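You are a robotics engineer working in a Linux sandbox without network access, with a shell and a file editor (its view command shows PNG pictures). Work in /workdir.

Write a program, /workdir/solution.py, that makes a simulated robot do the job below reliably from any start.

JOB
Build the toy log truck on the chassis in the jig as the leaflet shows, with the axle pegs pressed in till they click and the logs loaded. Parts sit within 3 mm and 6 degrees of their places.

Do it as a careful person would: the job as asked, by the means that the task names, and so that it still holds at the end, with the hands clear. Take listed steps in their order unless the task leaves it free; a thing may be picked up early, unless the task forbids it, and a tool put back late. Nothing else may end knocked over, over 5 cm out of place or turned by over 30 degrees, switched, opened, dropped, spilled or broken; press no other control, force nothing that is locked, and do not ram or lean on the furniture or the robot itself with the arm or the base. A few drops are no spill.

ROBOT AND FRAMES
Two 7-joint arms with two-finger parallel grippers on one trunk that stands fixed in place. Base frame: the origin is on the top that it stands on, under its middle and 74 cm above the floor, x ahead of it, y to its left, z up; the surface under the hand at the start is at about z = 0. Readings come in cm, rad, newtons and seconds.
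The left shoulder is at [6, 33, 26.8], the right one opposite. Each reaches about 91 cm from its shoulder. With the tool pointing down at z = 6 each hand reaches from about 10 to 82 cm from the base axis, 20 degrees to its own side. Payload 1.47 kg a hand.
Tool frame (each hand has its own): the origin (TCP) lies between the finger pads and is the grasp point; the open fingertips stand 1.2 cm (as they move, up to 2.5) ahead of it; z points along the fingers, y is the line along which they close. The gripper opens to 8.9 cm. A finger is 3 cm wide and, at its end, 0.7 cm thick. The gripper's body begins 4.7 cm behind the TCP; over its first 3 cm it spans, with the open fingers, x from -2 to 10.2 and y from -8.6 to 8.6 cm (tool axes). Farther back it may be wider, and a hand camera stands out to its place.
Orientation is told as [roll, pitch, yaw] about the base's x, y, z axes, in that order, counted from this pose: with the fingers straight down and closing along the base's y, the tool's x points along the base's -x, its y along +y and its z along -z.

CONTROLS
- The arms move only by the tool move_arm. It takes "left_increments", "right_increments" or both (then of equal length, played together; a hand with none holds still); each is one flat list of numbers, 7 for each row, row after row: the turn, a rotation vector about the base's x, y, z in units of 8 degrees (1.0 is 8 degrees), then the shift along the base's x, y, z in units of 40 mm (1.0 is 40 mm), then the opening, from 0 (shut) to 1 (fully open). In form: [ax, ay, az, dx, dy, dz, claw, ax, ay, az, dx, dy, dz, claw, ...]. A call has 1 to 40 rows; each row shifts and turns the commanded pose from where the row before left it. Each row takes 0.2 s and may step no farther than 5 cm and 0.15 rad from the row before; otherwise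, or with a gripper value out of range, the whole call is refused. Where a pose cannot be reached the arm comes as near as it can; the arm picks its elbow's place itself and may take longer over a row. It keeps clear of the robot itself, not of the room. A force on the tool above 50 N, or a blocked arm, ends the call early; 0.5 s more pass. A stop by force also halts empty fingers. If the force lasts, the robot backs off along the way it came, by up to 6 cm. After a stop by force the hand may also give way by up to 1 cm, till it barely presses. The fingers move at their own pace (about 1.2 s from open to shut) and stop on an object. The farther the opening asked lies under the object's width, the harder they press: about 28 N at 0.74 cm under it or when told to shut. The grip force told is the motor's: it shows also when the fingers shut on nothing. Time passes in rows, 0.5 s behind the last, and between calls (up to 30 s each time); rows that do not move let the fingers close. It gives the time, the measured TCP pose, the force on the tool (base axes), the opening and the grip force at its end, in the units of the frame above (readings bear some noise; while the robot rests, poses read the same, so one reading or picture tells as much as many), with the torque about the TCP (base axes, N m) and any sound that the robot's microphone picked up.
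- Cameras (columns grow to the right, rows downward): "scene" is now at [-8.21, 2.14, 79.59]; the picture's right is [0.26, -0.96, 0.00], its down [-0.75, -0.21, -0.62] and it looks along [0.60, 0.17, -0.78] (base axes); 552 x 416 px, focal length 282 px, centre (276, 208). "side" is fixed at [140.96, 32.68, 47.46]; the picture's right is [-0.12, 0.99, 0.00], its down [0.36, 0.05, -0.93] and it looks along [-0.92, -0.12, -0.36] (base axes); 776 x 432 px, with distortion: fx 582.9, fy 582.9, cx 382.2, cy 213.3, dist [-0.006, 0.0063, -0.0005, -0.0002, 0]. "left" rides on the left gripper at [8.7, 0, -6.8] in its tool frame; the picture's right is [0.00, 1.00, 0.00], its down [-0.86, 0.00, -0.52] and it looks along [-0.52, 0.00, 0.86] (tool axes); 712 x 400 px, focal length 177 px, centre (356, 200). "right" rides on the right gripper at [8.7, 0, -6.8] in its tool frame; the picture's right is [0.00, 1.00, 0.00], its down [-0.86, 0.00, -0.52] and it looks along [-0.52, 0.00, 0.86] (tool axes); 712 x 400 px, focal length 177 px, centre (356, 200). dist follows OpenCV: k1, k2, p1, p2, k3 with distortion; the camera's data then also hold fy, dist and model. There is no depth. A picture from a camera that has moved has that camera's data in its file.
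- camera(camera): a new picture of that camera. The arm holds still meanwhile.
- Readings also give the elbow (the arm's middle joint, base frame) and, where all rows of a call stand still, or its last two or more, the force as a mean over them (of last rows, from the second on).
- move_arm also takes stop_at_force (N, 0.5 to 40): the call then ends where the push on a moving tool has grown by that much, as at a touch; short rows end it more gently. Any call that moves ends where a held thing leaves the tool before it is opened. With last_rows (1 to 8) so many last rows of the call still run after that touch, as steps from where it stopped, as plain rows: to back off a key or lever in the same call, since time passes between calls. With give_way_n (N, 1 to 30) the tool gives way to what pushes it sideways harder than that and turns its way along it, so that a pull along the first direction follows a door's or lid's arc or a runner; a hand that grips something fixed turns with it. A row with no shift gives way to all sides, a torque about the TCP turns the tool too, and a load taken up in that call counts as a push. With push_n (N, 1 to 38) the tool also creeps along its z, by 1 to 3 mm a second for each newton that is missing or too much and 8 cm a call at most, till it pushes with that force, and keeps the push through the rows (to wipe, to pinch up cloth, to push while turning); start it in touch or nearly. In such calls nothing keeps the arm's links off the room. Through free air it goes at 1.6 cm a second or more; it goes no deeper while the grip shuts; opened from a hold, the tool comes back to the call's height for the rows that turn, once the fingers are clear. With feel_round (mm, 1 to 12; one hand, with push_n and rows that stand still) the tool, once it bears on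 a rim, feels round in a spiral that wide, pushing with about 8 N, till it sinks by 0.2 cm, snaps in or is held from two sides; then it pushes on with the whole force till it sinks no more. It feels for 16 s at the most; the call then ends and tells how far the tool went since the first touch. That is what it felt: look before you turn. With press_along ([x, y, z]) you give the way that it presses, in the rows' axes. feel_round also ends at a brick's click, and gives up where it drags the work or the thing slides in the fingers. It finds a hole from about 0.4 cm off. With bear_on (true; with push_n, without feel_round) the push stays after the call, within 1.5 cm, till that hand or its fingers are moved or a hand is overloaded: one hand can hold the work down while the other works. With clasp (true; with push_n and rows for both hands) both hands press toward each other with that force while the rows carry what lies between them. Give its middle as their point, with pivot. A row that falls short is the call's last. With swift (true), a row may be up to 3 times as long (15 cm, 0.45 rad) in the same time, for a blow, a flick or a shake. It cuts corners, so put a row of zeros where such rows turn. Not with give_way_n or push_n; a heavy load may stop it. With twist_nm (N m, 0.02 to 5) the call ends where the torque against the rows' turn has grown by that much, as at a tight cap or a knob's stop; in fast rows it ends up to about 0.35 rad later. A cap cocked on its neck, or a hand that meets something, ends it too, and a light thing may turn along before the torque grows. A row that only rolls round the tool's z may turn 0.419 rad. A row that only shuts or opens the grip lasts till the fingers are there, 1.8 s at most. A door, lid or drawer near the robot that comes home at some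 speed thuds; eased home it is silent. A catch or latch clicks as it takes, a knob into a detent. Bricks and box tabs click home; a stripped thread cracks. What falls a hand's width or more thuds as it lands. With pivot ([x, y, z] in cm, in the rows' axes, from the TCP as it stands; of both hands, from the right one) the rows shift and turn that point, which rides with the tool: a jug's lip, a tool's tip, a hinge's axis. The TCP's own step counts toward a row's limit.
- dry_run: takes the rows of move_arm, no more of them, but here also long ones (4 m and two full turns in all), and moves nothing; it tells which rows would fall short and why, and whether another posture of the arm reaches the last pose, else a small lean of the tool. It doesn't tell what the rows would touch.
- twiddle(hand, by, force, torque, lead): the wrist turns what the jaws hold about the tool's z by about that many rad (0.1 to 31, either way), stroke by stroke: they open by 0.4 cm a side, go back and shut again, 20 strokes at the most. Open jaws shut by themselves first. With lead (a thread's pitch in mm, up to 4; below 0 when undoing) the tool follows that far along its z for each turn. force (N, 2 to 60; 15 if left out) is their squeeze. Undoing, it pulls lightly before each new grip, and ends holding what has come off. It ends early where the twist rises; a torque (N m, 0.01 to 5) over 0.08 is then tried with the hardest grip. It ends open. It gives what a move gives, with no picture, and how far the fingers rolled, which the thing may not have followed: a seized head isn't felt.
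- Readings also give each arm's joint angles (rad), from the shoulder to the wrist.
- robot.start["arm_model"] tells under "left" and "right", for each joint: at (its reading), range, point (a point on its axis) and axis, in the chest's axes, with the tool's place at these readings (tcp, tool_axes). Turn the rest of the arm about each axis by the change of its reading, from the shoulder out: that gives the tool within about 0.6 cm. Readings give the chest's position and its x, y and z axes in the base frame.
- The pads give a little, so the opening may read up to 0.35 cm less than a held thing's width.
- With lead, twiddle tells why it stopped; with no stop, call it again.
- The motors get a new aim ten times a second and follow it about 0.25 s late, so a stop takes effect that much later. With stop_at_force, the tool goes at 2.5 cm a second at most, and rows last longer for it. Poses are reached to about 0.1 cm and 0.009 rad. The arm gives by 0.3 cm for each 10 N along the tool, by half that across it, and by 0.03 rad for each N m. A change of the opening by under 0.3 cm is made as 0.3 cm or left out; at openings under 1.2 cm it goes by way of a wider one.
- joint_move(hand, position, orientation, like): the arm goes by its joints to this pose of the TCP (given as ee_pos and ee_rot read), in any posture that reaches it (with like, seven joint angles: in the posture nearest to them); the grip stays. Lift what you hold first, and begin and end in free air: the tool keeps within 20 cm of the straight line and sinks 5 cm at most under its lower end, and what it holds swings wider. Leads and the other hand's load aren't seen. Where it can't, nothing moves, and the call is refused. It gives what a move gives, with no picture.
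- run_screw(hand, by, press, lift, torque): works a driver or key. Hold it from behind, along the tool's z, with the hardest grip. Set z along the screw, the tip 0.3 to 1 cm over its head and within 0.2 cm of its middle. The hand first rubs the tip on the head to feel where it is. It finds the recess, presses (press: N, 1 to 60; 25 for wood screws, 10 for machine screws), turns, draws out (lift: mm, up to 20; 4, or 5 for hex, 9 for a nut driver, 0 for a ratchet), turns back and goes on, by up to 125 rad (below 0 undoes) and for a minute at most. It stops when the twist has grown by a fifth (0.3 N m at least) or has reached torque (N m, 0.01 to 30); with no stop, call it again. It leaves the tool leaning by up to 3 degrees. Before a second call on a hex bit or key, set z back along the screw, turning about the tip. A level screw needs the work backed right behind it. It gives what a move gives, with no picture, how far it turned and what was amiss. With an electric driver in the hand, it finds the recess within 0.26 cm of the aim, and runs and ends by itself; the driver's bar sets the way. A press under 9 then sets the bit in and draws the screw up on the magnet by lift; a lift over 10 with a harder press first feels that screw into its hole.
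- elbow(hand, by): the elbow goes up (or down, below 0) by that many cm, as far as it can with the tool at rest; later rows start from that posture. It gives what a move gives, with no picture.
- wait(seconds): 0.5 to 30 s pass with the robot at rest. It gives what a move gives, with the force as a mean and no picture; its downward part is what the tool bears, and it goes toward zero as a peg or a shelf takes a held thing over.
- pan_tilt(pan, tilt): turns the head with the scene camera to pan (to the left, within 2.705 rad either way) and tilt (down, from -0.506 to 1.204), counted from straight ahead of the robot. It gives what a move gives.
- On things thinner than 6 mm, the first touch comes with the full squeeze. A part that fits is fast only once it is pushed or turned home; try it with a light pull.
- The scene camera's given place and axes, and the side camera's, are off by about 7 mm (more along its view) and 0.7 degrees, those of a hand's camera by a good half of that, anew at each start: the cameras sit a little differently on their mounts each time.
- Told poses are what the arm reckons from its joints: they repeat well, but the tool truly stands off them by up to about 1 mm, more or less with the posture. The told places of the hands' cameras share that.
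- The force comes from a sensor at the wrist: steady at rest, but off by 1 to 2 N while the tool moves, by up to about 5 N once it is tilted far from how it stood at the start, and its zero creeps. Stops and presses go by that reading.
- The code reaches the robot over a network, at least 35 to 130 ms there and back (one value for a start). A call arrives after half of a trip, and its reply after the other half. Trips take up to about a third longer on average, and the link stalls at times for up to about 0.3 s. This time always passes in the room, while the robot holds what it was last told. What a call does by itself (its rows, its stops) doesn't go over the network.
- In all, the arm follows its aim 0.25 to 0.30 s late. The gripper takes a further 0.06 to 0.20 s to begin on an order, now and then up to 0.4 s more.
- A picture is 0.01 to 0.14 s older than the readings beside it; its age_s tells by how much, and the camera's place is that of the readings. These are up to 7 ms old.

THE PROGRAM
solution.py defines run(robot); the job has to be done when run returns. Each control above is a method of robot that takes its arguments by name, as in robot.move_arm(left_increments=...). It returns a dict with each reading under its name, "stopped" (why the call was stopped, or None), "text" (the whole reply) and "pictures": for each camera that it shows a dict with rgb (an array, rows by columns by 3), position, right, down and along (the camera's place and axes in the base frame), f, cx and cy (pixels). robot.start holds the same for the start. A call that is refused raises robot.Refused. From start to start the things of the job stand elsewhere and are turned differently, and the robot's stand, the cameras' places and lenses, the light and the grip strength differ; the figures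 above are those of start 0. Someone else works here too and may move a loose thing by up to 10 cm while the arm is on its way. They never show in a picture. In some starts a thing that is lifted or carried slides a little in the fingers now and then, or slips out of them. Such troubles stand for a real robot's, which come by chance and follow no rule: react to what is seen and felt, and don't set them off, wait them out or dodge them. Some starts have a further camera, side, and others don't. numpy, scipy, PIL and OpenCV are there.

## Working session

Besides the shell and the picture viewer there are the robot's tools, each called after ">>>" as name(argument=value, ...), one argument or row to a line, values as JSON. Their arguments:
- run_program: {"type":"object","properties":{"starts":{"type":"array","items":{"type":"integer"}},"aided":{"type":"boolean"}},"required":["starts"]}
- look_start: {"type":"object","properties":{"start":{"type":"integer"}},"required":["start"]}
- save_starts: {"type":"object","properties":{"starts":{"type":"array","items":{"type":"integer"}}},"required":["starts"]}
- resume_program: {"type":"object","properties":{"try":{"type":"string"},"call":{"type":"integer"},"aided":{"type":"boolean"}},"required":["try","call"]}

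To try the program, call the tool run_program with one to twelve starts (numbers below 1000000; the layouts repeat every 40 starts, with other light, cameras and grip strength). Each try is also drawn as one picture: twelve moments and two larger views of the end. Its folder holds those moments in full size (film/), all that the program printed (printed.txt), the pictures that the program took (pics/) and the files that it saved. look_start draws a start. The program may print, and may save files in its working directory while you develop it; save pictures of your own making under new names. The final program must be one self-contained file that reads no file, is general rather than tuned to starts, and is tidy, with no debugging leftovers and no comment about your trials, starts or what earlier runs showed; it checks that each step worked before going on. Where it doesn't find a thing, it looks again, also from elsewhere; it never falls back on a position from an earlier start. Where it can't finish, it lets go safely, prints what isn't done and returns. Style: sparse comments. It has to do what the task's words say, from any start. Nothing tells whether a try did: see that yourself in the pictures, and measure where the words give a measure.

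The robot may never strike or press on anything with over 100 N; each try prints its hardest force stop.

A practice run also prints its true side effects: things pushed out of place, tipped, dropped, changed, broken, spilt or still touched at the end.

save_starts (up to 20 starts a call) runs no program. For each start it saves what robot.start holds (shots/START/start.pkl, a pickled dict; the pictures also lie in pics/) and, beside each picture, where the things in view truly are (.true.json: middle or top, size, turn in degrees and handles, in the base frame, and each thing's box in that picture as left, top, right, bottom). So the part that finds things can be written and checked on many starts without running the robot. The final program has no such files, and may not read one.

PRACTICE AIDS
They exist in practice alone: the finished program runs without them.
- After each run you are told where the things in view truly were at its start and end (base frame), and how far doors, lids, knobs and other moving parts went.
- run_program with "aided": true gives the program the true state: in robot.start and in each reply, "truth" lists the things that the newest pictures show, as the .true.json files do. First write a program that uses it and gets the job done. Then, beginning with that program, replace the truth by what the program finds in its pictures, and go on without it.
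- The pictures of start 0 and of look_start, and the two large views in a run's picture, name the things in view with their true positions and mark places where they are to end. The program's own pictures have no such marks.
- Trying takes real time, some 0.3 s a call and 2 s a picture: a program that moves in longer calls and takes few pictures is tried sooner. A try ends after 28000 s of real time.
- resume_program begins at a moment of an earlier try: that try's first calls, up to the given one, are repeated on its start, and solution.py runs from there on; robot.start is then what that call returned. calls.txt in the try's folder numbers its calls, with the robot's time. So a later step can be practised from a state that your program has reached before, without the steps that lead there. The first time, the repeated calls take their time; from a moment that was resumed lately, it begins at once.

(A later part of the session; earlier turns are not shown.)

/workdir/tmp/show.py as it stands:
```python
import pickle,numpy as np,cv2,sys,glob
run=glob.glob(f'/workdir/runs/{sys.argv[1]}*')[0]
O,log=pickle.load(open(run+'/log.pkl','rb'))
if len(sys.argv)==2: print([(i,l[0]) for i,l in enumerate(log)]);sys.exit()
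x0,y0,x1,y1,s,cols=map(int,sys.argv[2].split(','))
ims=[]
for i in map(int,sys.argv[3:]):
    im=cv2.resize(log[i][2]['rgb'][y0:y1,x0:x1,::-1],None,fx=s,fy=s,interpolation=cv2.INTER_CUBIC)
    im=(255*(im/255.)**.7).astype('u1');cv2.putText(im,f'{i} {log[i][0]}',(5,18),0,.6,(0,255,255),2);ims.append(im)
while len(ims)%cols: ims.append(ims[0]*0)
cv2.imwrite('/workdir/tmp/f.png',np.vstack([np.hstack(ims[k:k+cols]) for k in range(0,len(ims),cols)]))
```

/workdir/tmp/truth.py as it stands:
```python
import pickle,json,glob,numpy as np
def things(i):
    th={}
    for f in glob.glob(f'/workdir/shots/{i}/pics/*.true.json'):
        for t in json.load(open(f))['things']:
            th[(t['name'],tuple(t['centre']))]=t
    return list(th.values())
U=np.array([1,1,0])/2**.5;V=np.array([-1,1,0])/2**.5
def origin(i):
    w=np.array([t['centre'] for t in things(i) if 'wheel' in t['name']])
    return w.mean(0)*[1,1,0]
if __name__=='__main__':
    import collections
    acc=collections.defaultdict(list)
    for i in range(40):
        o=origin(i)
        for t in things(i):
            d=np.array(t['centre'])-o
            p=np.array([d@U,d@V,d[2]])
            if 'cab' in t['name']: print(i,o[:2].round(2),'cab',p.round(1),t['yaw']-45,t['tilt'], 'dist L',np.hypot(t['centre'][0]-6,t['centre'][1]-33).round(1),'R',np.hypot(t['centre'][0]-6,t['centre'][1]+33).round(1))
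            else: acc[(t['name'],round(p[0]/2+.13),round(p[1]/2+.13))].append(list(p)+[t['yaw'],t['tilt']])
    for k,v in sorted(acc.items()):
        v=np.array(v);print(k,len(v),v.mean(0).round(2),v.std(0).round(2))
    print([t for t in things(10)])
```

View /workdir/start0/pics/000_scene.png

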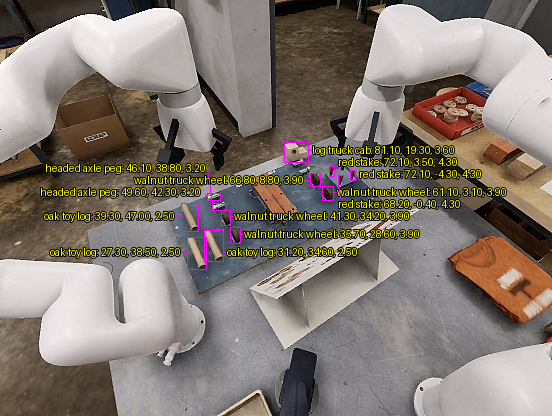

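View /workdir/start0/pics/000_side.png

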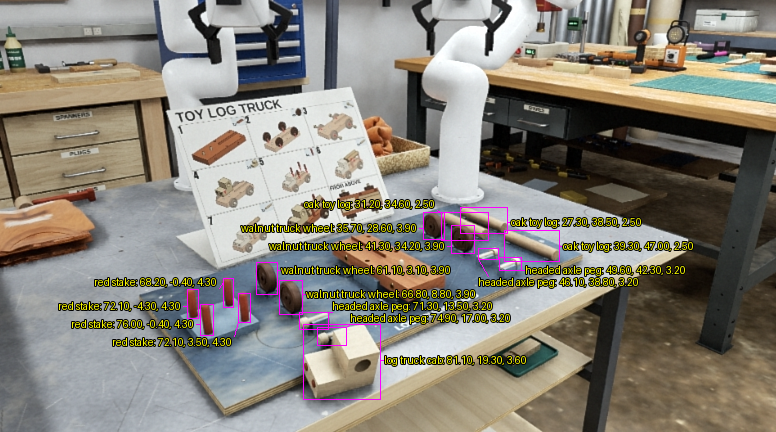

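```bash
cd /workdir; ls runs runs/005_start9 runs/005_start9/film; cat runs/005_start9/printed.txt | cut -c1-220 | sed -n 20,120p; python3 tmp/truth.py | head -42
```

```text
runs:
003_start10
004_start3
005_start9

runs/005_start9:
calls.txt
film
film.png
log.pkl
pics
printed.txt
solution.py

runs/005_start9/film:
00_0s.png
01_18s.png
02_29s.png
03_46s.png
04_58s.png
05_76s.png
06_86s.png
07_104s.png
08_115s.png
09_137s.png
10_155s.png
11_174s.png
mv t 30.2 p [ -7.95 -19.34   5.07] err [ 0.05 -0.09  0.07] [-0.001  0.004 -0.003] F [0.6 0.1 0.7] w 6.99 0.2  []
grip t 32.2 p [ -7.94 -19.32   5.07] err [ 0.06 -0.07  0.07] [-0.001  0.004 -0.003] F [0.1 0.1 0.3] w 4.97 27.9  []
mv t 33.4 p [ -7.92 -19.21   9.05] err [0.08 0.04 0.05] [-0.001  0.004 -0.003] F [ 0.1 -0.3 -0.3] w 4.97 27.5  []
mv t 35.2 p [-6.35 -5.95  7.05] err [ 0.05 -0.    0.05] [-0.001  0.004 -0.003] F [-0.3  0.1 -0.1] w 4.97 27.7  []
mv t 37.3 p [-6.33 -6.01  5.56] err [ 0.07 -0.06  0.96] [-0.001  0.004 -0.003] F [-0.1  0.3  0.9] w 4.97 28.0 stopped in row 8 (left hand): the force on the tool changed by as much as was asked; the commanded pose now li
wait t 38.4 p [-6.32 -6.02  5.56] err [ 0.01 -0.01  0.  ] [0. 0. 0.] F [-0.   0.3  0.5] w 4.97 27.6  []
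grip t 39.8 p [-6.32 -6.02  5.55] err [ 0.01 -0.01 -0.01] [0. 0. 0.] F [-0.1  0.2  0.1] w 5.85 0.0  []
mv t 41.1 p [-6.41 -6.96 11.06] err [-0.01  0.04  0.06] [-0.001 -0.001 -0.   ] F [ 0.3  0.3 -0.3] w 5.85 0.1  []
   TRUE walnut truck wheel [-6.33 -4.56  4.4 ] -9.0 94 [1.7, 7.0]
mv t 42.8 p [ -0.03 -19.25  10.97] err [-0.03  0.   -0.03] [ 0.002 -0.002  0.004] F [-0.1  0.   0. ] w 7.05 0.1  []
mv t 44.2 p [  0.07 -19.3    5.01] err [ 0.07 -0.05  0.01] [ 0.002 -0.005  0.005] F [ 0.1 -0.3  0.6] w 7.05 0.1  []
grip t 46.2 p [-1.000e-02 -1.924e+01  4.960e+00] err [-0.01  0.01 -0.04] [ 0.002 -0.005  0.005] F [ 0.4 -0.1  0.1] w 4.97 27.5  []
mv t 47.4 p [ -0.05 -19.21   8.95] err [-0.05  0.04 -0.05] [ 0.002 -0.002  0.005] F [ 0.1 -0.2 -0.3] w 4.97 27.8  []
mv t 49.8 p [ 6.37 -5.91  7.02] err [-0.03  0.04  0.02] [ 0.002 -0.005  0.005] F [ 0.2  0.2 -0.1] w 4.97 27.6  []
mv t 52.0 p [ 6.35 -5.96  5.44] err [-0.05 -0.01  0.84] [ 0.002 -0.005  0.005] F [0.5 0.1 0.6] w 4.97 27.4 stopped in row 8 (left hand): the force on the tool changed by as much as was asked; the commanded pose now lies 
wait t 53.0 p [ 6.35 -5.96  5.44] err [0. 0. 0.] [0. 0. 0.] F [0.5 0.2 0.5] w 4.97 27.4  []
grip t 55.1 p [ 6.39 -5.89  5.44] err [0.04 0.07 0.  ] [0. 0. 0.] F [0.1 0.1 0.2] w 5.85 0.1  []
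mv t 56.5 p [ 6.42 -6.93 10.99] err [ 0.02  0.07 -0.01] [-0.     0.    -0.002] F [0.4 0.1 0. ] w 5.85 0.1  []
   TRUE walnut truck wheel [ 6.25 -4.56  4.3 ] -11.0 94 [1.7, 7.0]
mv t 58.1 p [  6.51 -20.24   9.68] err [ 0.01  0.03 -0.05] [0.002 0.006 0.001] F [0.4 0.7 0. ] w 2.96 0.0  []
mv t 59.5 p [  6.56 -20.2    4.99] err [0.06 0.07 0.06] [ 0.002  0.002 -0.   ] F [-0.1  0.3  0.5] w 2.96 0.1  []
grip t 61.0 p [  6.56 -20.19   4.98] err [0.06 0.08 0.05] [ 0.002  0.002 -0.   ] F [-0.1  0.4  0.3] w 1.48 28.0  []
mv t 62.2 p [  6.5  -20.17   9.2 ] err [ 0.    0.1  -0.03] [ 0.004  0.004 -0.   ] F [-0.1  0.4  0.1] w 1.48 27.9  []
mv t 64.0 p [ -6.35 -10.63   9.28] err [0.05 0.04 0.05] [ 0.002  0.002 -0.   ] F [0.4 0.2 0.6] w 1.48 28.0  []
mv t 65.2 p [ -6.38 -10.62   5.75] err [0.02 0.05 0.07] [ 0.002  0.002 -0.   ] F [-0.2  0.4  0.1] w 1.48 27.5  []
wait t 66.2 p [ -6.38 -10.61   5.76] err [0.02 0.05 0.08] [ 0.002  0.002 -0.   ] F [-0.3  0.1  0.2] w 1.48 28.4  []
   TRUE headed axle peg [-6.4  -8.31  4.  ] -136.0 90 [3.2, 4.9]
push-8.8 t 68.1 p [-6.4  -9.95  5.72] err [-0.    0.02  0.04] [ 0.002  0.002 -0.   ] F [-0.4  0.4  0.3] w 1.48 27.6  []
push-8.2 t 69.9 p [-6.36 -9.34  5.73] err [0.04 0.03 0.05] [ 0.002  0.002 -0.   ] F [-0.2  0.4  0.2] w 1.48 27.9  []
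push-7.6 t 71.4 p [-6.35 -8.75  5.7 ] err [0.05 0.02 0.02] [ 0.003  0.003 -0.   ] F [0.2 0.1 0.6] w 1.48 28.1  []
push-7.2 t 72.8 p [-6.38 -8.38  5.75] err [ 0.02 -0.01  0.07] [ 0.002  0.002 -0.   ] F [-0.1  0.4  0.4] w 1.48 28.1  []
push-6.8 t 74.4 p [-6.4  -8.28  5.83] err [-0.   -0.31  0.15] [-0.002 -0.005 -0.003] F [ 0.4 -5.7 -0.7] w 1.48 27.8  []
push-6.4 t 75.8 p [-6.42 -8.21  6.05] err [-0.02 -0.64  0.37] [-0.008 -0.012 -0.007] F [  0.4 -11.7   0.1] w 1.43 28.3  []
push-6.1 t 77.2 p [-6.42 -8.04  6.21] err [-0.02 -0.77  0.53] [-0.008 -0.016 -0.006] F [  0.8 -13.4   0.9] w 1.43 27.8  []
push-5.8 t 78.5 p [-6.42 -7.77  6.16] err [-0.02 -0.8   0.48] [-0.008 -0.016 -0.006] F [  1.1 -13.5   1.1] w 1.43 27.3  []
push-5.6 t 79.7 p [-6.4  -7.53  6.22] err [-0.   -0.76  0.54] [-0.008 -0.016 -0.006] F [  0.6 -13.4   1. ] w 1.43 28.2  []
push-5.4 t 80.9 p [-6.42 -7.38  6.24] err [-0.02 -0.81  0.56] [-0.008 -0.017 -0.006] F [  0.8 -13.4   1.1] w 1.43 27.7  []
push-5.2 t 82.1 p [-6.4  -7.13  6.25] err [-0.   -0.77  0.57] [-0.008 -0.017 -0.006] F [  0.8 -13.4   0.8] w 1.43 27.8  []
push-5.0 t 83.2 p [-6.4  -6.99  6.23] err [-0.   -0.83  0.55] [-0.009 -0.016 -0.006] F [  0.6 -13.4   0.8] w 1.43 28.3  []
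push-4.8 t 84.5 p [-6.41 -6.72  6.2 ] err [-0.01 -0.75  0.52] [-0.009 -0.016 -0.006] F [  0.7 -13.6   0.9] w 1.43 28.3  []
   TRUE headed axle peg [-6.4  -6.05  4.3 ] -163.0 82 [3.1, 5.5]
grip t 86.2 p [-6.42 -6.72  6.16] err [-0.02 -0.76  0.48] [-0.009 -0.016 -0.006] F [-0.1 -0.1  0.2] w 3.04 0.0  []
mv t 87.8 p [-6.4  -6.88 11.74] err [-0.    0.09  0.06] [-0.001 -0.001  0.002] F [-0.1  0.2  0.3] w 3.04 0.1  []
   TRUE headed axle peg [-6.26 -6.05  4.1 ] -156.0 85 [3.0, 5.2]
   TRUE walnut truck wheel [-6.19 -4.56  3.9 ] 13.0 93 [1.2, 6.7]
mv t 90.2 p [ 11.55 -20.19   9.71] err [ 0.05  0.07 -0.02] [-0.     0.002  0.001] F [-0.1  0.3  0.3] w 3.04 0.1  []
mv t 91.7 p [ 11.56 -20.24   5.03] err [0.06 0.02 0.1 ] [-0.    -0.     0.002] F [-0.1  0.1  0.1] w 3.04 0.2  []
grip t 93.1 p [ 11.56 -20.24   5.01] err [0.06 0.02 0.08] [-0.    -0.     0.002] F [-0.3  0.1  0.2] w 1.43 28.6  []
mv t 94.3 p [ 11.55 -20.19   9.23] err [0.05 0.07 0.  ] [-0.002  0.001  0.001] F [-0.4  0.1 -0.7] w 1.43 27.8  []
mv t 95.9 p [  6.46 -10.52   9.3 ] err [0.06 0.15 0.07] [-0.001 -0.001  0.002] F [-0.7  0.1  0.3] w 1.43 28.2  []
mv t 97.1 p [  6.42 -10.63   5.72] err [0.02 0.04 0.04] [-0.    -0.     0.002] F [0.  0.  0.2] w 1.43 27.8  []
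wait t 98.1 p [  6.44 -10.63   5.77] err [0.04 0.04 0.09] [-0.    -0.     0.002] F [ 0.1 -0.2  0. ] w 1.43 27.9  []
   TRUE headed axle peg [ 6.39 -8.24  4.  ] -136.0 90 [3.1, 4.9]
push-8.8 t 100.0 p [ 6.45 -9.98  5.74] err [ 0.05 -0.01  0.06] [-0.    -0.     0.002] F [0.1 0.4 0.3] w 1.43 27.8  []
push-8.2 t 101.7 p [ 6.4  -9.79  5.94] err [ 0.   -0.42  0.26] [-0.006 -0.012 -0.002] F [ 1.1 -7.9 -0.6] w 1.43 27.9  []
push-7.6 t 103.5 p [ 6.37 -9.57  6.3 ] err [-0.03 -0.8   0.62] [-0.01  -0.019 -0.007] F [  1.3 -13.6   1.3] w 1.43 28.2  []
push-7.2 t 104.9 p [ 6.34 -9.16  6.29] err [-0.06 -0.79  0.61] [-0.012 -0.019 -0.007] F [  1.2 -13.5   1.6] w 1.43 27.6  []
push-6.8 t 106.5 p [ 6.34 -8.82  6.29] err [-0.06 -0.85  0.61] [-0.012 -0.019 -0.006] F [  1.1 -13.2   1.6] w 1.43 27.9  []
push-6.4 t 107.9 p [ 6.3  -8.44  6.32] err [-0.1  -0.87  0.64] [-0.012 -0.019 -0.006] F [  0.6 -12.9   1.9] w 1.43 28.0  []
push-6.1 t 109.2 p [ 6.27 -8.14  6.27] err [-0.13 -0.87  0.59] [-0.012 -0.019 -0.006] F [  0.4 -12.9   1.8] w 1.43 27.7  []
push-5.8 t 110.6 p [ 6.25 -7.83  6.33] err [-0.15 -0.87  0.65] [-0.012 -0.019 -0.006] F [ -0.3 -13.2   2.8] w 1.43 27.4  []
push-5.6 t 111.8 p [ 6.27 -7.65  6.4 ] err [-0.13 -0.88  0.72] [-0.012 -0.019 -0.006] F [ -0.8 -12.9   2.9] w 1.43 28.0  []
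push-5.4 t 113.0 p [ 6.25 -7.47  6.39] err [-0.15 -0.9   0.71] [-0.012 -0.019 -0.006] F [ -0.5 -12.7   3.1] w 1.43 27.7  []
push-5.2 t 114.2 p [ 6.23 -7.3   6.38] err [-0.17 -0.93  0.7 ] [-0.011 -0.021 -0.006] F [ -0.  -13.4   3.5] w 1.43 27.9  []
push-5.0 t 115.3 p [ 6.25 -7.13  6.45] err [-0.15 -0.97  0.77] [-0.014 -0.024 -0.007] F [ -0.6 -14.5   4.6] w 1.43 27.4  []
push-4.8 t 116.5 p [ 6.39 -6.58  6.31] err [-0.01 -0.62  0.63] [-0.008 -0.014 -0.   ] F [-0.1 -8.8  2.4] w 1.43 27.8  []
   TRUE headed axle peg [ 6.39 -6.68  4.5 ] -175.0 77 [3.1, 5.9]
grip t 118.2 p [ 6.37 -6.6   6.29] err [-0.03 -0.64  0.61] [-0.005 -0.01  -0.   ] F [ 0.2 -0.2 -0.1] w 2.99 0.1  []
mv t 119.8 p [ 6.47 -6.94 11.79] err [0.07 0.03 0.11] [ 0.001  0.001 -0.002] F [0.2 0.1 0.2] w 2.99 0.1  []
   TRUE headed axle peg [ 6.68 -6.97  3.  ] -75.0 118 [1.1, 4.8]
   TRUE walnut truck wheel [ 6.68 -4.56  3.9 ] 45.0 90 [1.1, 6.7]
mv t 122.2 p [ -0.16 -24.92  13.2 ] err [0.07 0.08 0.02] [ 0.003 -0.002 -0.004] F [-0.3  0.7  0.3] w 2.99 0.1  []
mv t 123.8 p [ -0.22 -24.95   6.94] err [ 0.02  0.06 -0.04] [ 0.003 -0.002 -0.004] F [-0.6  0.6  0.3] w 2.99 0.0  []
grip t 125.2 p [ -0.16 -24.95   7.02] err [0.07 0.06 0.04] [ 0.003 -0.002 -0.004] F [-0.3  0.3  0.3] w 1.2 28.3  []
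mv t 126.8 p [ -0.11 -24.95  14.28] err [0.12 0.05 0.1 ] [ 0.003 -0.002 -0.004] F [-0.5  0.2  0.4] w 1.2 28.1  []
mv t 129.3 p [-9.13 -2.38 14.16] err [ 0.1   0.12 -0.02] [ 0.002 -0.    -0.003] F [-0.2  0.4  0. ] w 1.2 28.1  []
mv t 130.4 p [-9.15 -2.4  11.19] err [0.08 0.1  0.01] [ 0.003  0.    -0.004] F [-0.4  0.4  0.4] w 1.2 28.2  []
wait t 131.5 p [-9.16 -2.44 11.24] err [0.07 0.06 0.06] [ 0.002 -0.    -0.005] F [-0.4  0.4  0.5] w 1.2 28.0  []
   TRUE red stake [-8.88 -3.01  8.5 ] 135.0 0 [5.8, 11.2]
down9.5 t 133.1 p [-9.18 -2.41 10.72] err [0.06 0.09 0.04] [ 0.002 -0.    -0.005] F [0.2 0.4 0.6] w 1.2 28.2  []
down9.2 t 134.5 p [-9.18 -2.47 10.42] err [0.06 0.03 0.04] [ 0.    -0.002 -0.005] F [-0.4 -0.9  2. ] w 1.2 27.4  []
down8.9 t 135.9 p [-9.15 -2.43 10.07] err [ 0.08  0.08 -0.01] [ 0.002  0.001 -0.005] F [-0.9  0.8  0.4] w 1.2 27.9  []
down8.6 t 137.2 p [-9.13 -2.45  9.8 ] err [0.1  0.05 0.02] [ 0.002 -0.    -0.005] F [-0.4  0.3  0.5] w 1.2 27.4  []
down8.4 t 138.4 p [-9.14 -2.45  9.56] err [ 0.09  0.06 -0.02] [ 0.003 -0.001 -0.004] F [-0.4  0.4  0.6] w 1.2 28.4  []
down8.2 t 139.8 p [-9.11 -2.47  9.5 ] err [0.12 0.03 0.12] [ 0.002 -0.    -0.005] F [-0.4  0.5  2.8] w 1.2 27.6  []
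down8.0 t 141.0 p [-9.11 -2.49  9.49] err [0.12 0.01 0.31] [ 0.003 -0.001 -0.002] F [-0.6  2.5  6.8] w 1.2 27.5  []
down7.8 t 142.4 p [-9.11 -2.52  9.49] err [ 0.13 -0.02  0.51] [ 0.001 -0.003 -0.005] F [-1.3  2.8 10. ] w 1.2 27.7  []
   TRUE red stake [-8.88 -3.01  6.8 ] 135.0 0 [4.1, 9.5]
grip t 144.0 p [-9.14 -2.47  9.49] err [0.09 0.03 0.51] [ 0.    -0.002 -0.003] F [-0.4  0.4  0.3] w 2.96 0.0  []
mv t 145.4 p [-9.18 -2.44 14.04] err [0.06 0.06 0.06] [-0.    -0.004 -0.003] F [-0.1  0.5  0.3] w 2.96 0.0  []
   TRUE red stake [-8.88 -3.01  6.8 ] 136.0 0 [4.1, 9.5]
mv t 147.6 p [ -5.67 -24.94  13.16] err [ 0.06  0.06 -0.02] [ 0.004 -0.001 -0.004] F [-0.3  1.   0.1] w 2.96 0.0  []
mv t 149.3 p [ -5.65 -24.98   7.  ] err [0.08 0.03 0.02] [ 0.002 -0.003 -0.003] F [-0.5  0.4  0.4] w 2.96 0.0  []
grip t 150.7 p [ -5.59 -24.98   6.96] err [ 0.14  0.03 -0.02] [ 0.     0.001 -0.004] F [-0.3  0.3  0.7] w 1.2 27.3  []
mv t 152.3 p [ -5.65 -24.9   14.18] err [0.08 0.1  0.  ] [ 0.     0.001 -0.004] F [-0.1  0.2  0.5] w 1.2 27.8  []
mv t 154.7 p [-1.08 -2.4  14.18] err [0.15 0.1  0.  ] [ 0.     0.001 -0.004] F [-0.   0.3  0.4] w 1.2 27.9  []
mv t 155.9 p [-1.07 -2.42 11.15] err [ 0.17  0.08 -0.03] [ 0.     0.001 -0.004] F [-0.1  0.4  0.6] w 1.2 27.7  []
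wait t 156.9 p [-1.08 -2.45 11.2 ] err [0.15 0.06 0.02] [ 0.     0.001 -0.004] F [-0.   0.3  0.5] w 1.2 27.8  []
   TRUE red stake [-0.89 -2.93  8.6 ] 135.0 0 [5.9, 11.3]
down9.5 t 158.5 p [-1.09 -2.45 10.69] err [0.15 0.05 0.01] [ 0.     0.001 -0.004] F [-0.2  0.6  0.6] w 1.2 28.1  []
down9.2 t 159.9 p [-1.07 -2.45 10.42] err [0.16 0.05 0.04] [ 0.     0.001 -0.004] F [-0.4  0.5  0.6] w 1.2 28.0  []
0 [51.22 18.68] cab [ 21.6 -20.7   3.6] -11.0 15 dist L 76.3 R 91.5
1 [51.22 18.68] cab [ -7.2 -35.3   4.3] 20.0 0 dist L 78.8 R 68.6
2 [51.22 18.68] cab [ 21.8 -26.3   3.7] 83.0 12 dist L 81.2 R 93.0
3 [51.22 25.78] cab [ 16.  -30.7   4.3] -96.0 0 dist L 80.2 R 92.0
4 [51.22 18.68] cab [-11.  -22.2   4.3] -184.0 0 dist L 65.2 R 60.1
5 [51.22 25.78] cab [ 19.9 -27.3   4.1] -122.0 16 dist L 79.6 R 95.1
6 [51.22 18.68] cab [  9.5 -25.8   4.3] 9.0 0 dist L 74.8 R 80.9
7 [51.22 25.78] cab [21.6  1.2  2.9] 6.0 0 dist L 60.4 R 95.8
8 [51.22 18.68] cab [-10.3 -26.9   4.3] 29.0 0 dist L 70.0 R 62.4
9 [51.22 18.68] cab [ 15.3 -33.2   4.3] 28.0 0 dist L 84.0 R 88.6
10 [47.8   1.12] cab [ 14.3 -25.9   4.3] -201.0 0 dist L 80.8 R 74.8
11 [51.22 18.68] cab [-1.1 -8.7  4.3] 100.0 0 dist L 54.9 R 67.5
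12 [51.22 25.78] cab [ -8.1 -29.    4.3] -207.0 0 dist L 68.7 R 68.2
13 [51.22 25.78] cab [ -7.8 -10.7   4.3] -51.0 0 dist L 51.5 R 65.8
14 [44.15  4.53] cab [ -0.5 -11.4   4.3] 111.0 0 dist L 58.9 R 54.3
15 [51.22 18.68] cab [ -9.5 -26.2   4.3] 30.0 0 dist L 69.4 R 62.8
16 [51.22 18.68] cab [ 10.4 -31.    4.3] -94.0 0 dist L 79.9 R 83.2
17 [51.22 18.68] cab [ 10.9 -24.7   4.3] -89.0 0 dist L 74.4 R 81.9
18 [51.22 18.68] cab [18.  -9.4  4.3] -119.0 0 dist L 65.1 R 86.7
19 [51.22 18.68] cab [ -8.1 -24.7   4.3] 37.0 0 dist L 68.2 R 63.7
20 [44.18 25.78] cab [ 22.2 -32.6   3.5] -192.0 17 dist L 78.3 R 92.5
21 [51.22 25.78] cab [ 18.  -37.1   3.9] -24.0 13 dist L 86.7 R 95.6
22 [51.22 18.68] cab [ 16.4 -31.9   4.3] -105.0 0 dist L 83.3 R 89.2
23 [51.22 25.78] cab [ 14.6 -37.7   3.7] -80.0 25 dist L 85.5 R 92.5
24 [44.2  11.65] cab [ 14.7 -33.8   4.3] -55.0 0 dist L 80.4 R 78.9
25 [44.12  4.58] cab [-13.3 -22.    4.3] -157.0 0 dist L 69.4 R 46.1
26 [51.22 18.68] cab [ 18.6 -32.    4.3] 53.0 0 dist L 84.4 R 91.3
27 [44.12  4.58] cab [ -8.1 -36.5   4. ] 57.0 17 dist L 83.6 R 58.5
28 [51.22 18.68] cab [ 16.8 -30.9   4.3] -200.0 0 dist L 82.7 R 89.3
29 [51.22 25.78] cab [-11.9 -28.    4.3] -37.0 0 dist L 66.8 R 64.3
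30 [51.22 25.78] cab [ 22.  -31.4   3.7] 82.0 11 dist L 84.2 R 98.0
31 [51.22 18.68] cab [17.7 -9.4  4.3] 125.0 0 dist L 64.9 R 86.4
32 [51.22 18.68] cab [18.3 -9.7  4.3] 43.0 0 dist L 65.5 R 87.0
33 [51.22 25.78] cab [-12.4 -12.7   4.3] -139.0 0 dist L 51.8 R 61.2
34 [51.22 25.78] cab [ 21.1 -30.5   3.6] 3.0 21 dist L 82.9 R 96.9
35 [51.22 25.78] cab [ 11.2 -33.2   4.3] 7.0 0 dist L 79.9 R 87.9
36 [44.15 -2.52] cab [17.7 -9.9  4.3] 17.0 0 dist L 65.0 R 68.0
37 [51.22 18.68] cab [21.6 -0.4  3.6] 10.0 20 dist L 60.8 R 90.3
38 [51.22 18.68] cab [ -0.8 -10.1   4.3] -68.0 0 dist L 56.3 R 68.0
39 [51.22 25.78] cab [ -1.6 -11.2   4.3] -172.0 0 dist L 54.5 R 71.9
('headed axle peg', 5, -9) 40 [  10.53  -17.85    3.2  -135.93   90.  ] [0.03 0.02 0.   0.26 0.  ]
('headed axle peg', 5, 9) 40 [  10.6    17.86    3.2  -125.95   90.  ] [4.000e-02 1.000e-02 0.000e+00 3.945e+01 0.000e+00]
```

```bash
cd /workdir; python3 tmp/show.py 005; python3 tmp/show.py 005 156,60,556,400,2,2 5 6 16 17
```

```text
[(0, 'leaf'), (1, 'leaf'), (2, 'wheel_above'), (3, 'wheel_at'), (4, 'wheel_held'), (5, 'wheel_over'), (6, 'wheel_down'), (7, 'wheel_done'), (8, 'wheel_above'), (9, 'wheel_at'), (10, 'wheel_held'), (11, 'wheel_over'), (12, 'wheel_down'), (13, 'wheel_done'), (14, 'peg_above'), (15, 'peg_at'), (16, 'peg_held'), (17, 'peg_front'), (18, 'peg_in'), (19, 'peg_done'), (20, 'peg_above'), (21, 'peg_at'), (22, 'peg_held'), (23, 'peg_front'), (24, 'peg_in'), (25, 'peg_done'), (26, 'stake_above'), (27, 'stake_at'), (28, 'stake_held'), (29, 'stake_over'), (30, 'stake_in'), (31, 'stake_done'), (32, 'stake_above'), (33, 'stake_at'), (34, 'stake_held'), (35, 'stake_over'), (36, 'stake_in'), (37, 'stake_done'), (38, 'top')]
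```

View /workdir/tmp/f.png

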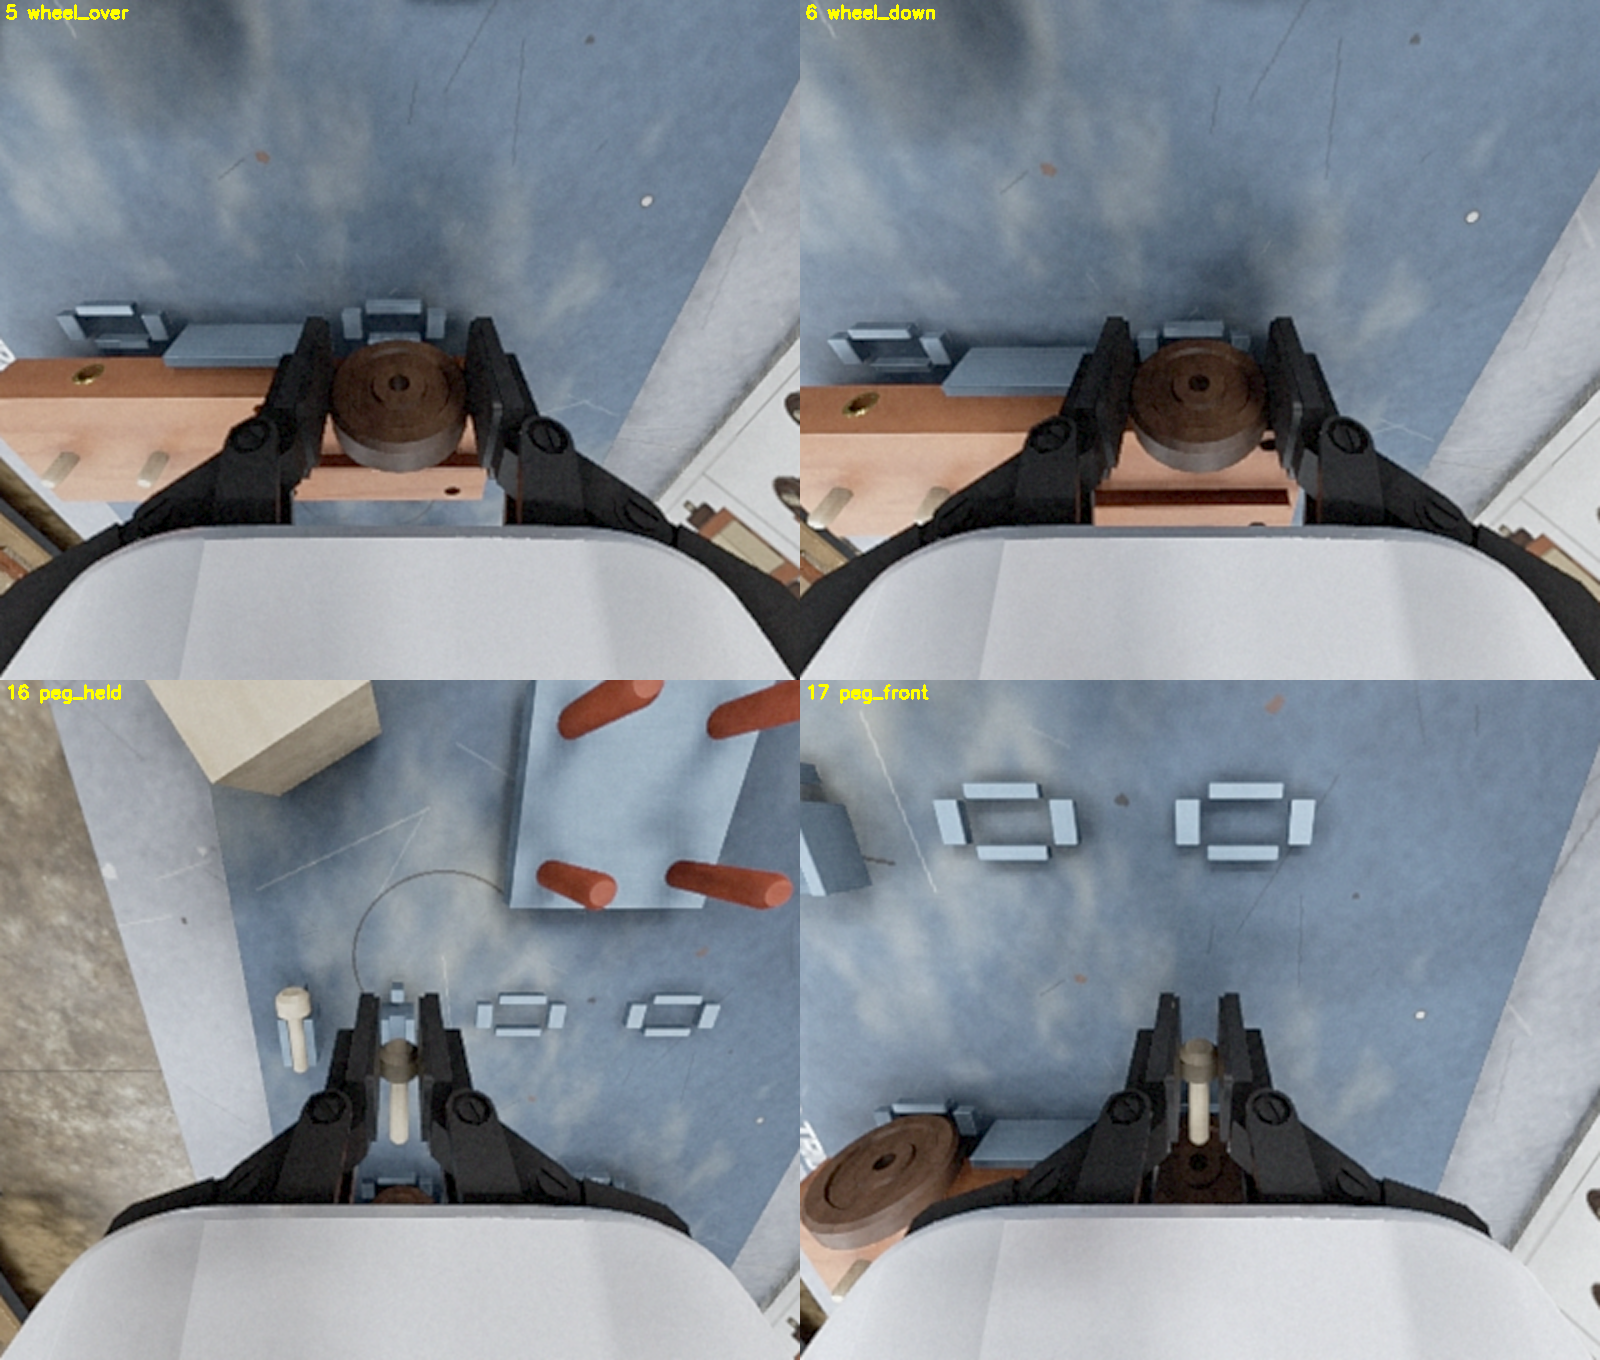

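```bash
cd /workdir; cat > tmp/q.py <<'E'
import pickle,numpy as np
np.set_printoptions(precision=2,suppress=True,linewidth=170)
s=pickle.load(open('shots/0/start.pkl','rb'))
print([k for k in s])
m=s['arm_model']['left']
for k,v in m.items(): print(k,np.array(v))
for i in range(40):
    s=pickle.load(open(f'shots/{i}/start.pkl','rb'))
    print(i,s['left_ee_pos'],s['left_ee_rot'][2],s['right_ee_pos'],s['right_ee_rot'][2],np.array(s['left_joint angles']),s['chest position'],list(s['pictures']))
E
python3 tmp/q.py; cat runs/005_start9/calls.txt | head -8 | cut -c1-300
```

```text
['stopped', 'text', 't', 'left_ee_pos', 'left_ee_rot', 'left_force', 'left_wrist_torque', 'left_width', 'left_grasp_force', 'left_joint angles', 'left_elbow', 'right_ee_pos', 'right_ee_rot', 'right_force', 'right_wrist_torque', 'right_width', 'right_grasp_force', 'right_joint angles', 'right_elbow', 'chest position', 'chest axes', 'head pan, tilt', 'pictures', 'arm_model']
at [ 0.92 -0.84 -0.5   2.18 -0.37  1.72 -2.63]
range [[-3.05  3.05]
 [-2.02  2.06]
 [-3.05  3.05]
 [-0.05  3.16]
 [-3.05  3.05]
 [-1.66  3.11]
 [-3.05  3.05]]
point [[ 6.   33.    0.  ]
 [ 6.   33.    0.  ]
 [-7.16 50.3  19.65]
 [-3.28 49.38 23.06]
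 [26.76 35.81 35.17]
 [26.76 35.81 35.17]
 [33.39 32.08 25.48]]
axis [[ 0.    0.   -1.  ]
 [ 0.8   0.61  0.  ]
 [ 0.45 -0.59 -0.67]
 [ 0.5   0.79 -0.36]
 [-0.86  0.48 -0.14]
 [ 0.49  0.87 -0.  ]
 [-0.    0.    1.  ]]
slides [False False False False False False False]
tcp [33.4  32.06 10.5 ]
tool_axes [[-1. -0. -0.]
 [-0.  1. -0.]
 [ 0. -0. -1.]]
0 [33.4, 32.04, 37.3] 0.0 [46.16, -3.19, 36.7] 0.0 [ 0.92 -0.84 -0.5   2.19 -0.37  1.72 -2.63] [-0.0, 0.0, 26.81] ['scene', 'right', 'left', 'side']
1 [38.17, 26.21, 35.87] 0.0 [38.12, -8.92, 36.31] -0.002 [ 1.26 -0.73 -0.69  2.11 -0.44  1.64 -2.45] [0.0, -0.0, 26.8] ['scene', 'right', 'left', 'side']
2 [42.38, 30.83, 27.84] 0.0 [46.21, -2.14, 35.32] 0.002 [ 0.74 -0.47 -0.56  2.27 -0.26  1.29 -2.85] [0.01, 0.0, 26.8] ['scene', 'right', 'left', 'side']
3 [46.27, 46.05, 37.95] 0.0 [53.28, -2.93, 30.2] 0.0 [-0.65 -0.18  0.3   1.79  0.06  1.52  2.78] [0.01, -0.01, 26.81] ['scene', 'right', 'left', 'side']
4 [43.14, 31.51, 31.1] 0.0 [38.78, -5.81, 34.0] -0.003 [ 1.49 -0.91 -0.95  2.11 -0.7   1.65 -2.43] [0.0, -0.01, 26.81] ['scene', 'right', 'left', 'side']
5 [44.28, 46.38, 29.27] -0.002 [46.25, 0.68, 33.16] 0.0 [-1.13 -0.33  0.69  2.11  0.22  1.3   2.62] [0.01, 0.01, 26.81] ['scene', 'right', 'left', 'side']
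6 [44.35, 38.75, 32.54] 0.0 [41.87, -50.8, 37.76] -0.002 [-0.96 -0.41  0.67  2.07  0.25  1.41  2.76] [-0.01, -0.01, 26.82] ['scene', 'right', 'left', 'side']
7 [39.79, 47.94, 30.56] 0.0 [46.3, 0.62, 34.29] 0.0 [-1.09 -0.45  0.55  2.18  0.23  1.36  2.51] [-0.01, 0.0, 26.81] ['scene', 'right', 'left', 'side']
8 [38.31, 25.92, 33.75] -0.002 [38.5, -7.14, 34.69] 0.0 [ 1.07 -0.65 -0.6   2.18 -0.35  1.52 -2.56] [0.0, 0.0, 26.79] ['scene', 'right', 'left', 'side']
9 [35.2, 34.09, 33.49] 0.0 [38.73, -5.59, 35.87] 0.0 [ 1.07 -0.93 -0.66  2.25 -0.52  1.68 -2.57] [-0.01, -0.01, 26.79] ['scene', 'right', 'left', 'side']
10 [44.58, 24.36, 29.02] 0.0 [35.3, -16.95, 36.17] 0.0 [ 1.28 -0.48 -0.88  2.13 -0.37  1.35 -2.59] [-0.01, 0.0, 26.8] ['scene', 'right', 'left', 'side']
11 [36.09, 33.29, 31.39] 0.0 [39.01, -3.33, 30.12] -0.002 [-0.82 -0.76  0.56  2.32  0.38  1.51  2.72] [-0.01, 0.01, 26.8] ['scene', 'right', 'left', 'side']
12 [40.48, 34.37, 33.64] 0.0 [55.09, -4.06, 29.22] 0.0 [ 1.   -0.69 -0.73  2.14 -0.44  1.55 -2.73] [0.0, -0.02, 26.78] ['scene', 'right', 'left', 'side']
13 [34.16, 40.35, 37.28] 0.0 [46.3, -0.68, 31.91] -0.002 [-0.74 -0.66  0.31  2.17  0.19  1.61  2.66] [-0.01, -0.01, 26.82] ['scene', 'right', 'left', 'side']
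14 [36.29, 14.74, 34.94] 0.0 [37.26, -58.05, 40.35] 0.0 [ 1.08 -0.47 -0.41  2.1  -0.18  1.48 -2.42] [0.0, -0.02, 26.8] ['scene', 'right', 'left', 'side']
15 [39.39, 30.54, 37.16] 0.0 [38.41, -7.64, 28.65] -0.002 [ 1.47 -0.91 -0.79  2.02 -0.61  1.81 -2.39] [-0.01, 0.01, 26.8] ['scene', 'right', 'left', 'side']
16 [44.61, 32.58, 28.44] 0.0 [41.73, -51.14, 31.2] 0.0 [ 1.03 -0.51 -0.84  2.18 -0.38  1.34 -2.79] [0.01, 0.01, 26.8] ['scene', 'right', 'left', 'side']
17 [42.98, 39.8, 28.05] 0.0 [45.97, -5.37, 35.94] 0.0 [-0.84 -0.41  0.56  2.23  0.23  1.28  2.75] [-0.01, -0.01, 26.83] ['scene', 'right', 'left', 'side']
18 [36.87, 27.98, 30.27] 0.0 [31.66, -4.47, 37.35] 0.0 [ 0.57 -0.61 -0.31  2.34 -0.18  1.39 -2.8 ] [-0.01, 0.01, 26.8] ['scene', 'right', 'left', 'side']
19 [38.45, 25.76, 30.88] 0.0 [41.53, -51.45, 31.68] 0.0 [ 1.16 -0.7  -0.68  2.26 -0.42  1.48 -2.49] [-0.01, 0.02, 26.8] ['scene', 'right', 'left', 'side']
20 [44.8, 46.9, 34.53] 0.0 [31.92, 2.59, 37.07] 0.0 [-0.9  -0.26  0.48  1.94  0.12  1.43  2.69] [0.0, -0.01, 26.8] ['scene', 'right', 'left', 'side']
21 [40.72, 47.66, 32.0] 0.0 [51.4, -0.76, 27.2] 0.0 [-0.89 -0.38  0.4   2.12  0.15  1.38  2.6 ] [-0.0, 0.02, 26.81] ['scene', 'right', 'left', 'side']
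22 [36.99, 27.86, 37.26] -0.005 [38.89, -4.59, 29.0] 0.0 [ 1.13 -0.73 -0.6   2.1  -0.39  1.67 -2.53] [-0.01, 0.0, 26.81] ['scene', 'right', 'left', 'side']
23 [36.91, 38.57, 32.76] 0.0 [46.24, -0.69, 34.93] 0.0 [-0.71 -0.62  0.38  2.26  0.22  1.47  2.73] [0.01, 0.01, 26.81] ['scene', 'right', 'left', 'side']
24 [32.18, 22.3, 37.2] 0.0 [38.08, -9.04, 38.16] 0.0 [ 1.12 -0.75 -0.45  2.18 -0.3   1.66 -2.38] [0.01, -0.03, 26.81] ['scene', 'right', 'left', 'side']
25 [34.89, 17.77, 37.23] 0.0 [36.71, -13.64, 32.11] 0.0 [ 0.89 -0.53 -0.29  2.09 -0.14  1.56 -2.5 ] [-0.0, -0.01, 26.81] ['scene', 'right', 'left', 'side']
26 [40.34, 40.46, 28.08] 0.0 [38.43, -7.75, 33.14] -0.002 [-0.9  -0.52  0.56  2.29  0.28  1.31  2.67] [-0.01, 0.01, 26.81] ['scene', 'right', 'left', 'side']
27 [36.82, 13.25, 30.93] 0.0 [35.81, -15.97, 33.09] -0.003 [ 0.76 -0.39 -0.16  2.19 -0.06  1.34 -2.51] [-0.0, 0.02, 26.79] ['scene', 'right', 'left', 'side']
28 [37.8, 26.72, 35.47] 0.0 [46.22, -2.37, 28.35] 0.0 [ 0.6  -0.55 -0.29  2.15 -0.15  1.51 -2.78] [-0.0, -0.01, 26.8] ['scene', 'right', 'left', 'side']
29 [40.97, 34.51, 28.74] 0.003 [38.86, -4.76, 33.88] 0.0 [ 1.01 -0.7  -0.8   2.26 -0.48  1.42 -2.72] [0.0, -0.0, 26.8] ['scene', 'right', 'left', 'side']
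30 [35.19, 39.71, 33.12] 0.0 [46.23, -1.89, 32.37] 0.0 [-0.84 -0.69  0.42  2.28  0.27  1.51  2.62] [-0.01, 0.0, 26.81] ['scene', 'right', 'left', 'side']
31 [45.48, 46.45, 31.13] -0.002 [46.26, -0.64, 36.99] -0.002 [-1.23 -0.31  0.78  2.02  0.22  1.35  2.62] [0.02, 0.01, 26.81] ['scene', 'right', 'left', 'side']
32 [38.4, 36.91, 30.37] 0.0 [38.59, -6.53, 32.98] 0.0 [-0.97 -0.69  0.63  2.29  0.38  1.45  2.63] [0.0, 0.0, 26.8] ['scene', 'right', 'left', 'side']
33 [45.24, 43.98, 31.43] 0.0 [39.04, 2.98, 37.41] 0.0 [-0.86 -0.28  0.51  2.04  0.14  1.35  2.74] [-0.0, -0.0, 26.8] ['scene', 'right', 'left', 'side']
34 [40.99, 46.38, 33.21] 0.0 [50.26, -4.51, 35.65] 0.0 [-0.75 -0.38  0.31  2.09  0.12  1.41  2.67] [0.01, 0.01, 26.8] ['scene', 'right', 'left', 'side']
35 [46.68, 46.08, 34.8] 0.0 [46.21, -2.0, 27.7] 0.0 [-0.54 -0.18  0.2   1.88  0.04  1.43  2.8 ] [0.01, -0.01, 26.81] ['scene', 'right', 'left', 'side']
36 [36.57, 14.25, 33.63] 0.004 [36.0, -15.33, 32.73] 0.0 [ 0.77 -0.41 -0.18  2.13 -0.07  1.42 -2.52] [0.02, 0.0, 26.79] ['scene', 'right', 'left', 'side']
37 [42.49, 47.97, 29.59] 0.0 [46.28, 0.17, 33.07] 0.0 [-1.04 -0.34  0.56  2.13  0.19  1.31  2.58] [0.0, -0.0, 26.79] ['scene', 'right', 'left', 'side']
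38 [25.55, 67.98, 29.37] 0.0 [46.17, -3.15, 34.41] 0.0 [-1.57 -0.29  0.44  2.12  0.13  1.29  1.97] [-0.0, -0.01, 26.81] ['scene', 'right', 'left', 'side']
39 [44.64, 43.57, 32.3] 0.0 [46.1, 3.79, 34.71] 0.0 [-0.87 -0.31  0.51  2.04  0.15  1.38  2.74] [0.0, 0.01, 26.8] ['scene', 'right', 'left', 'side']
1 1.9 s joint_move
2 6.6 s joint_move
3 8.8 s move_arm
4 10.0 s move_arm
5 10.0 s camera
6 11.4 s move_arm
7 12.7 s move_arm
8 12.8 s camera
```

```bash
cd /workdir; python3 - <<'E'
import cv2,numpy as np
ims=[]
for i in (10,24):
    a=cv2.imread(f'shots/{i}/pics/000_side.png');b=cv2.imread(f'shots/{i}/pics/000_left.png');c=cv2.imread(f'shots/{i}/pics/000_scene.png')
    r=[cv2.resize(x,(int(x.shape[1]*440/x.shape[0]),440)) for x in (a,b,c)]
    ims.append(np.hstack(r))
w=min(i.shape[1] for i in ims)
cv2.imwrite('tmp/f.png',np.vstack([i[:,:w] for i in ims]))
E
```

```text
(no output)
```

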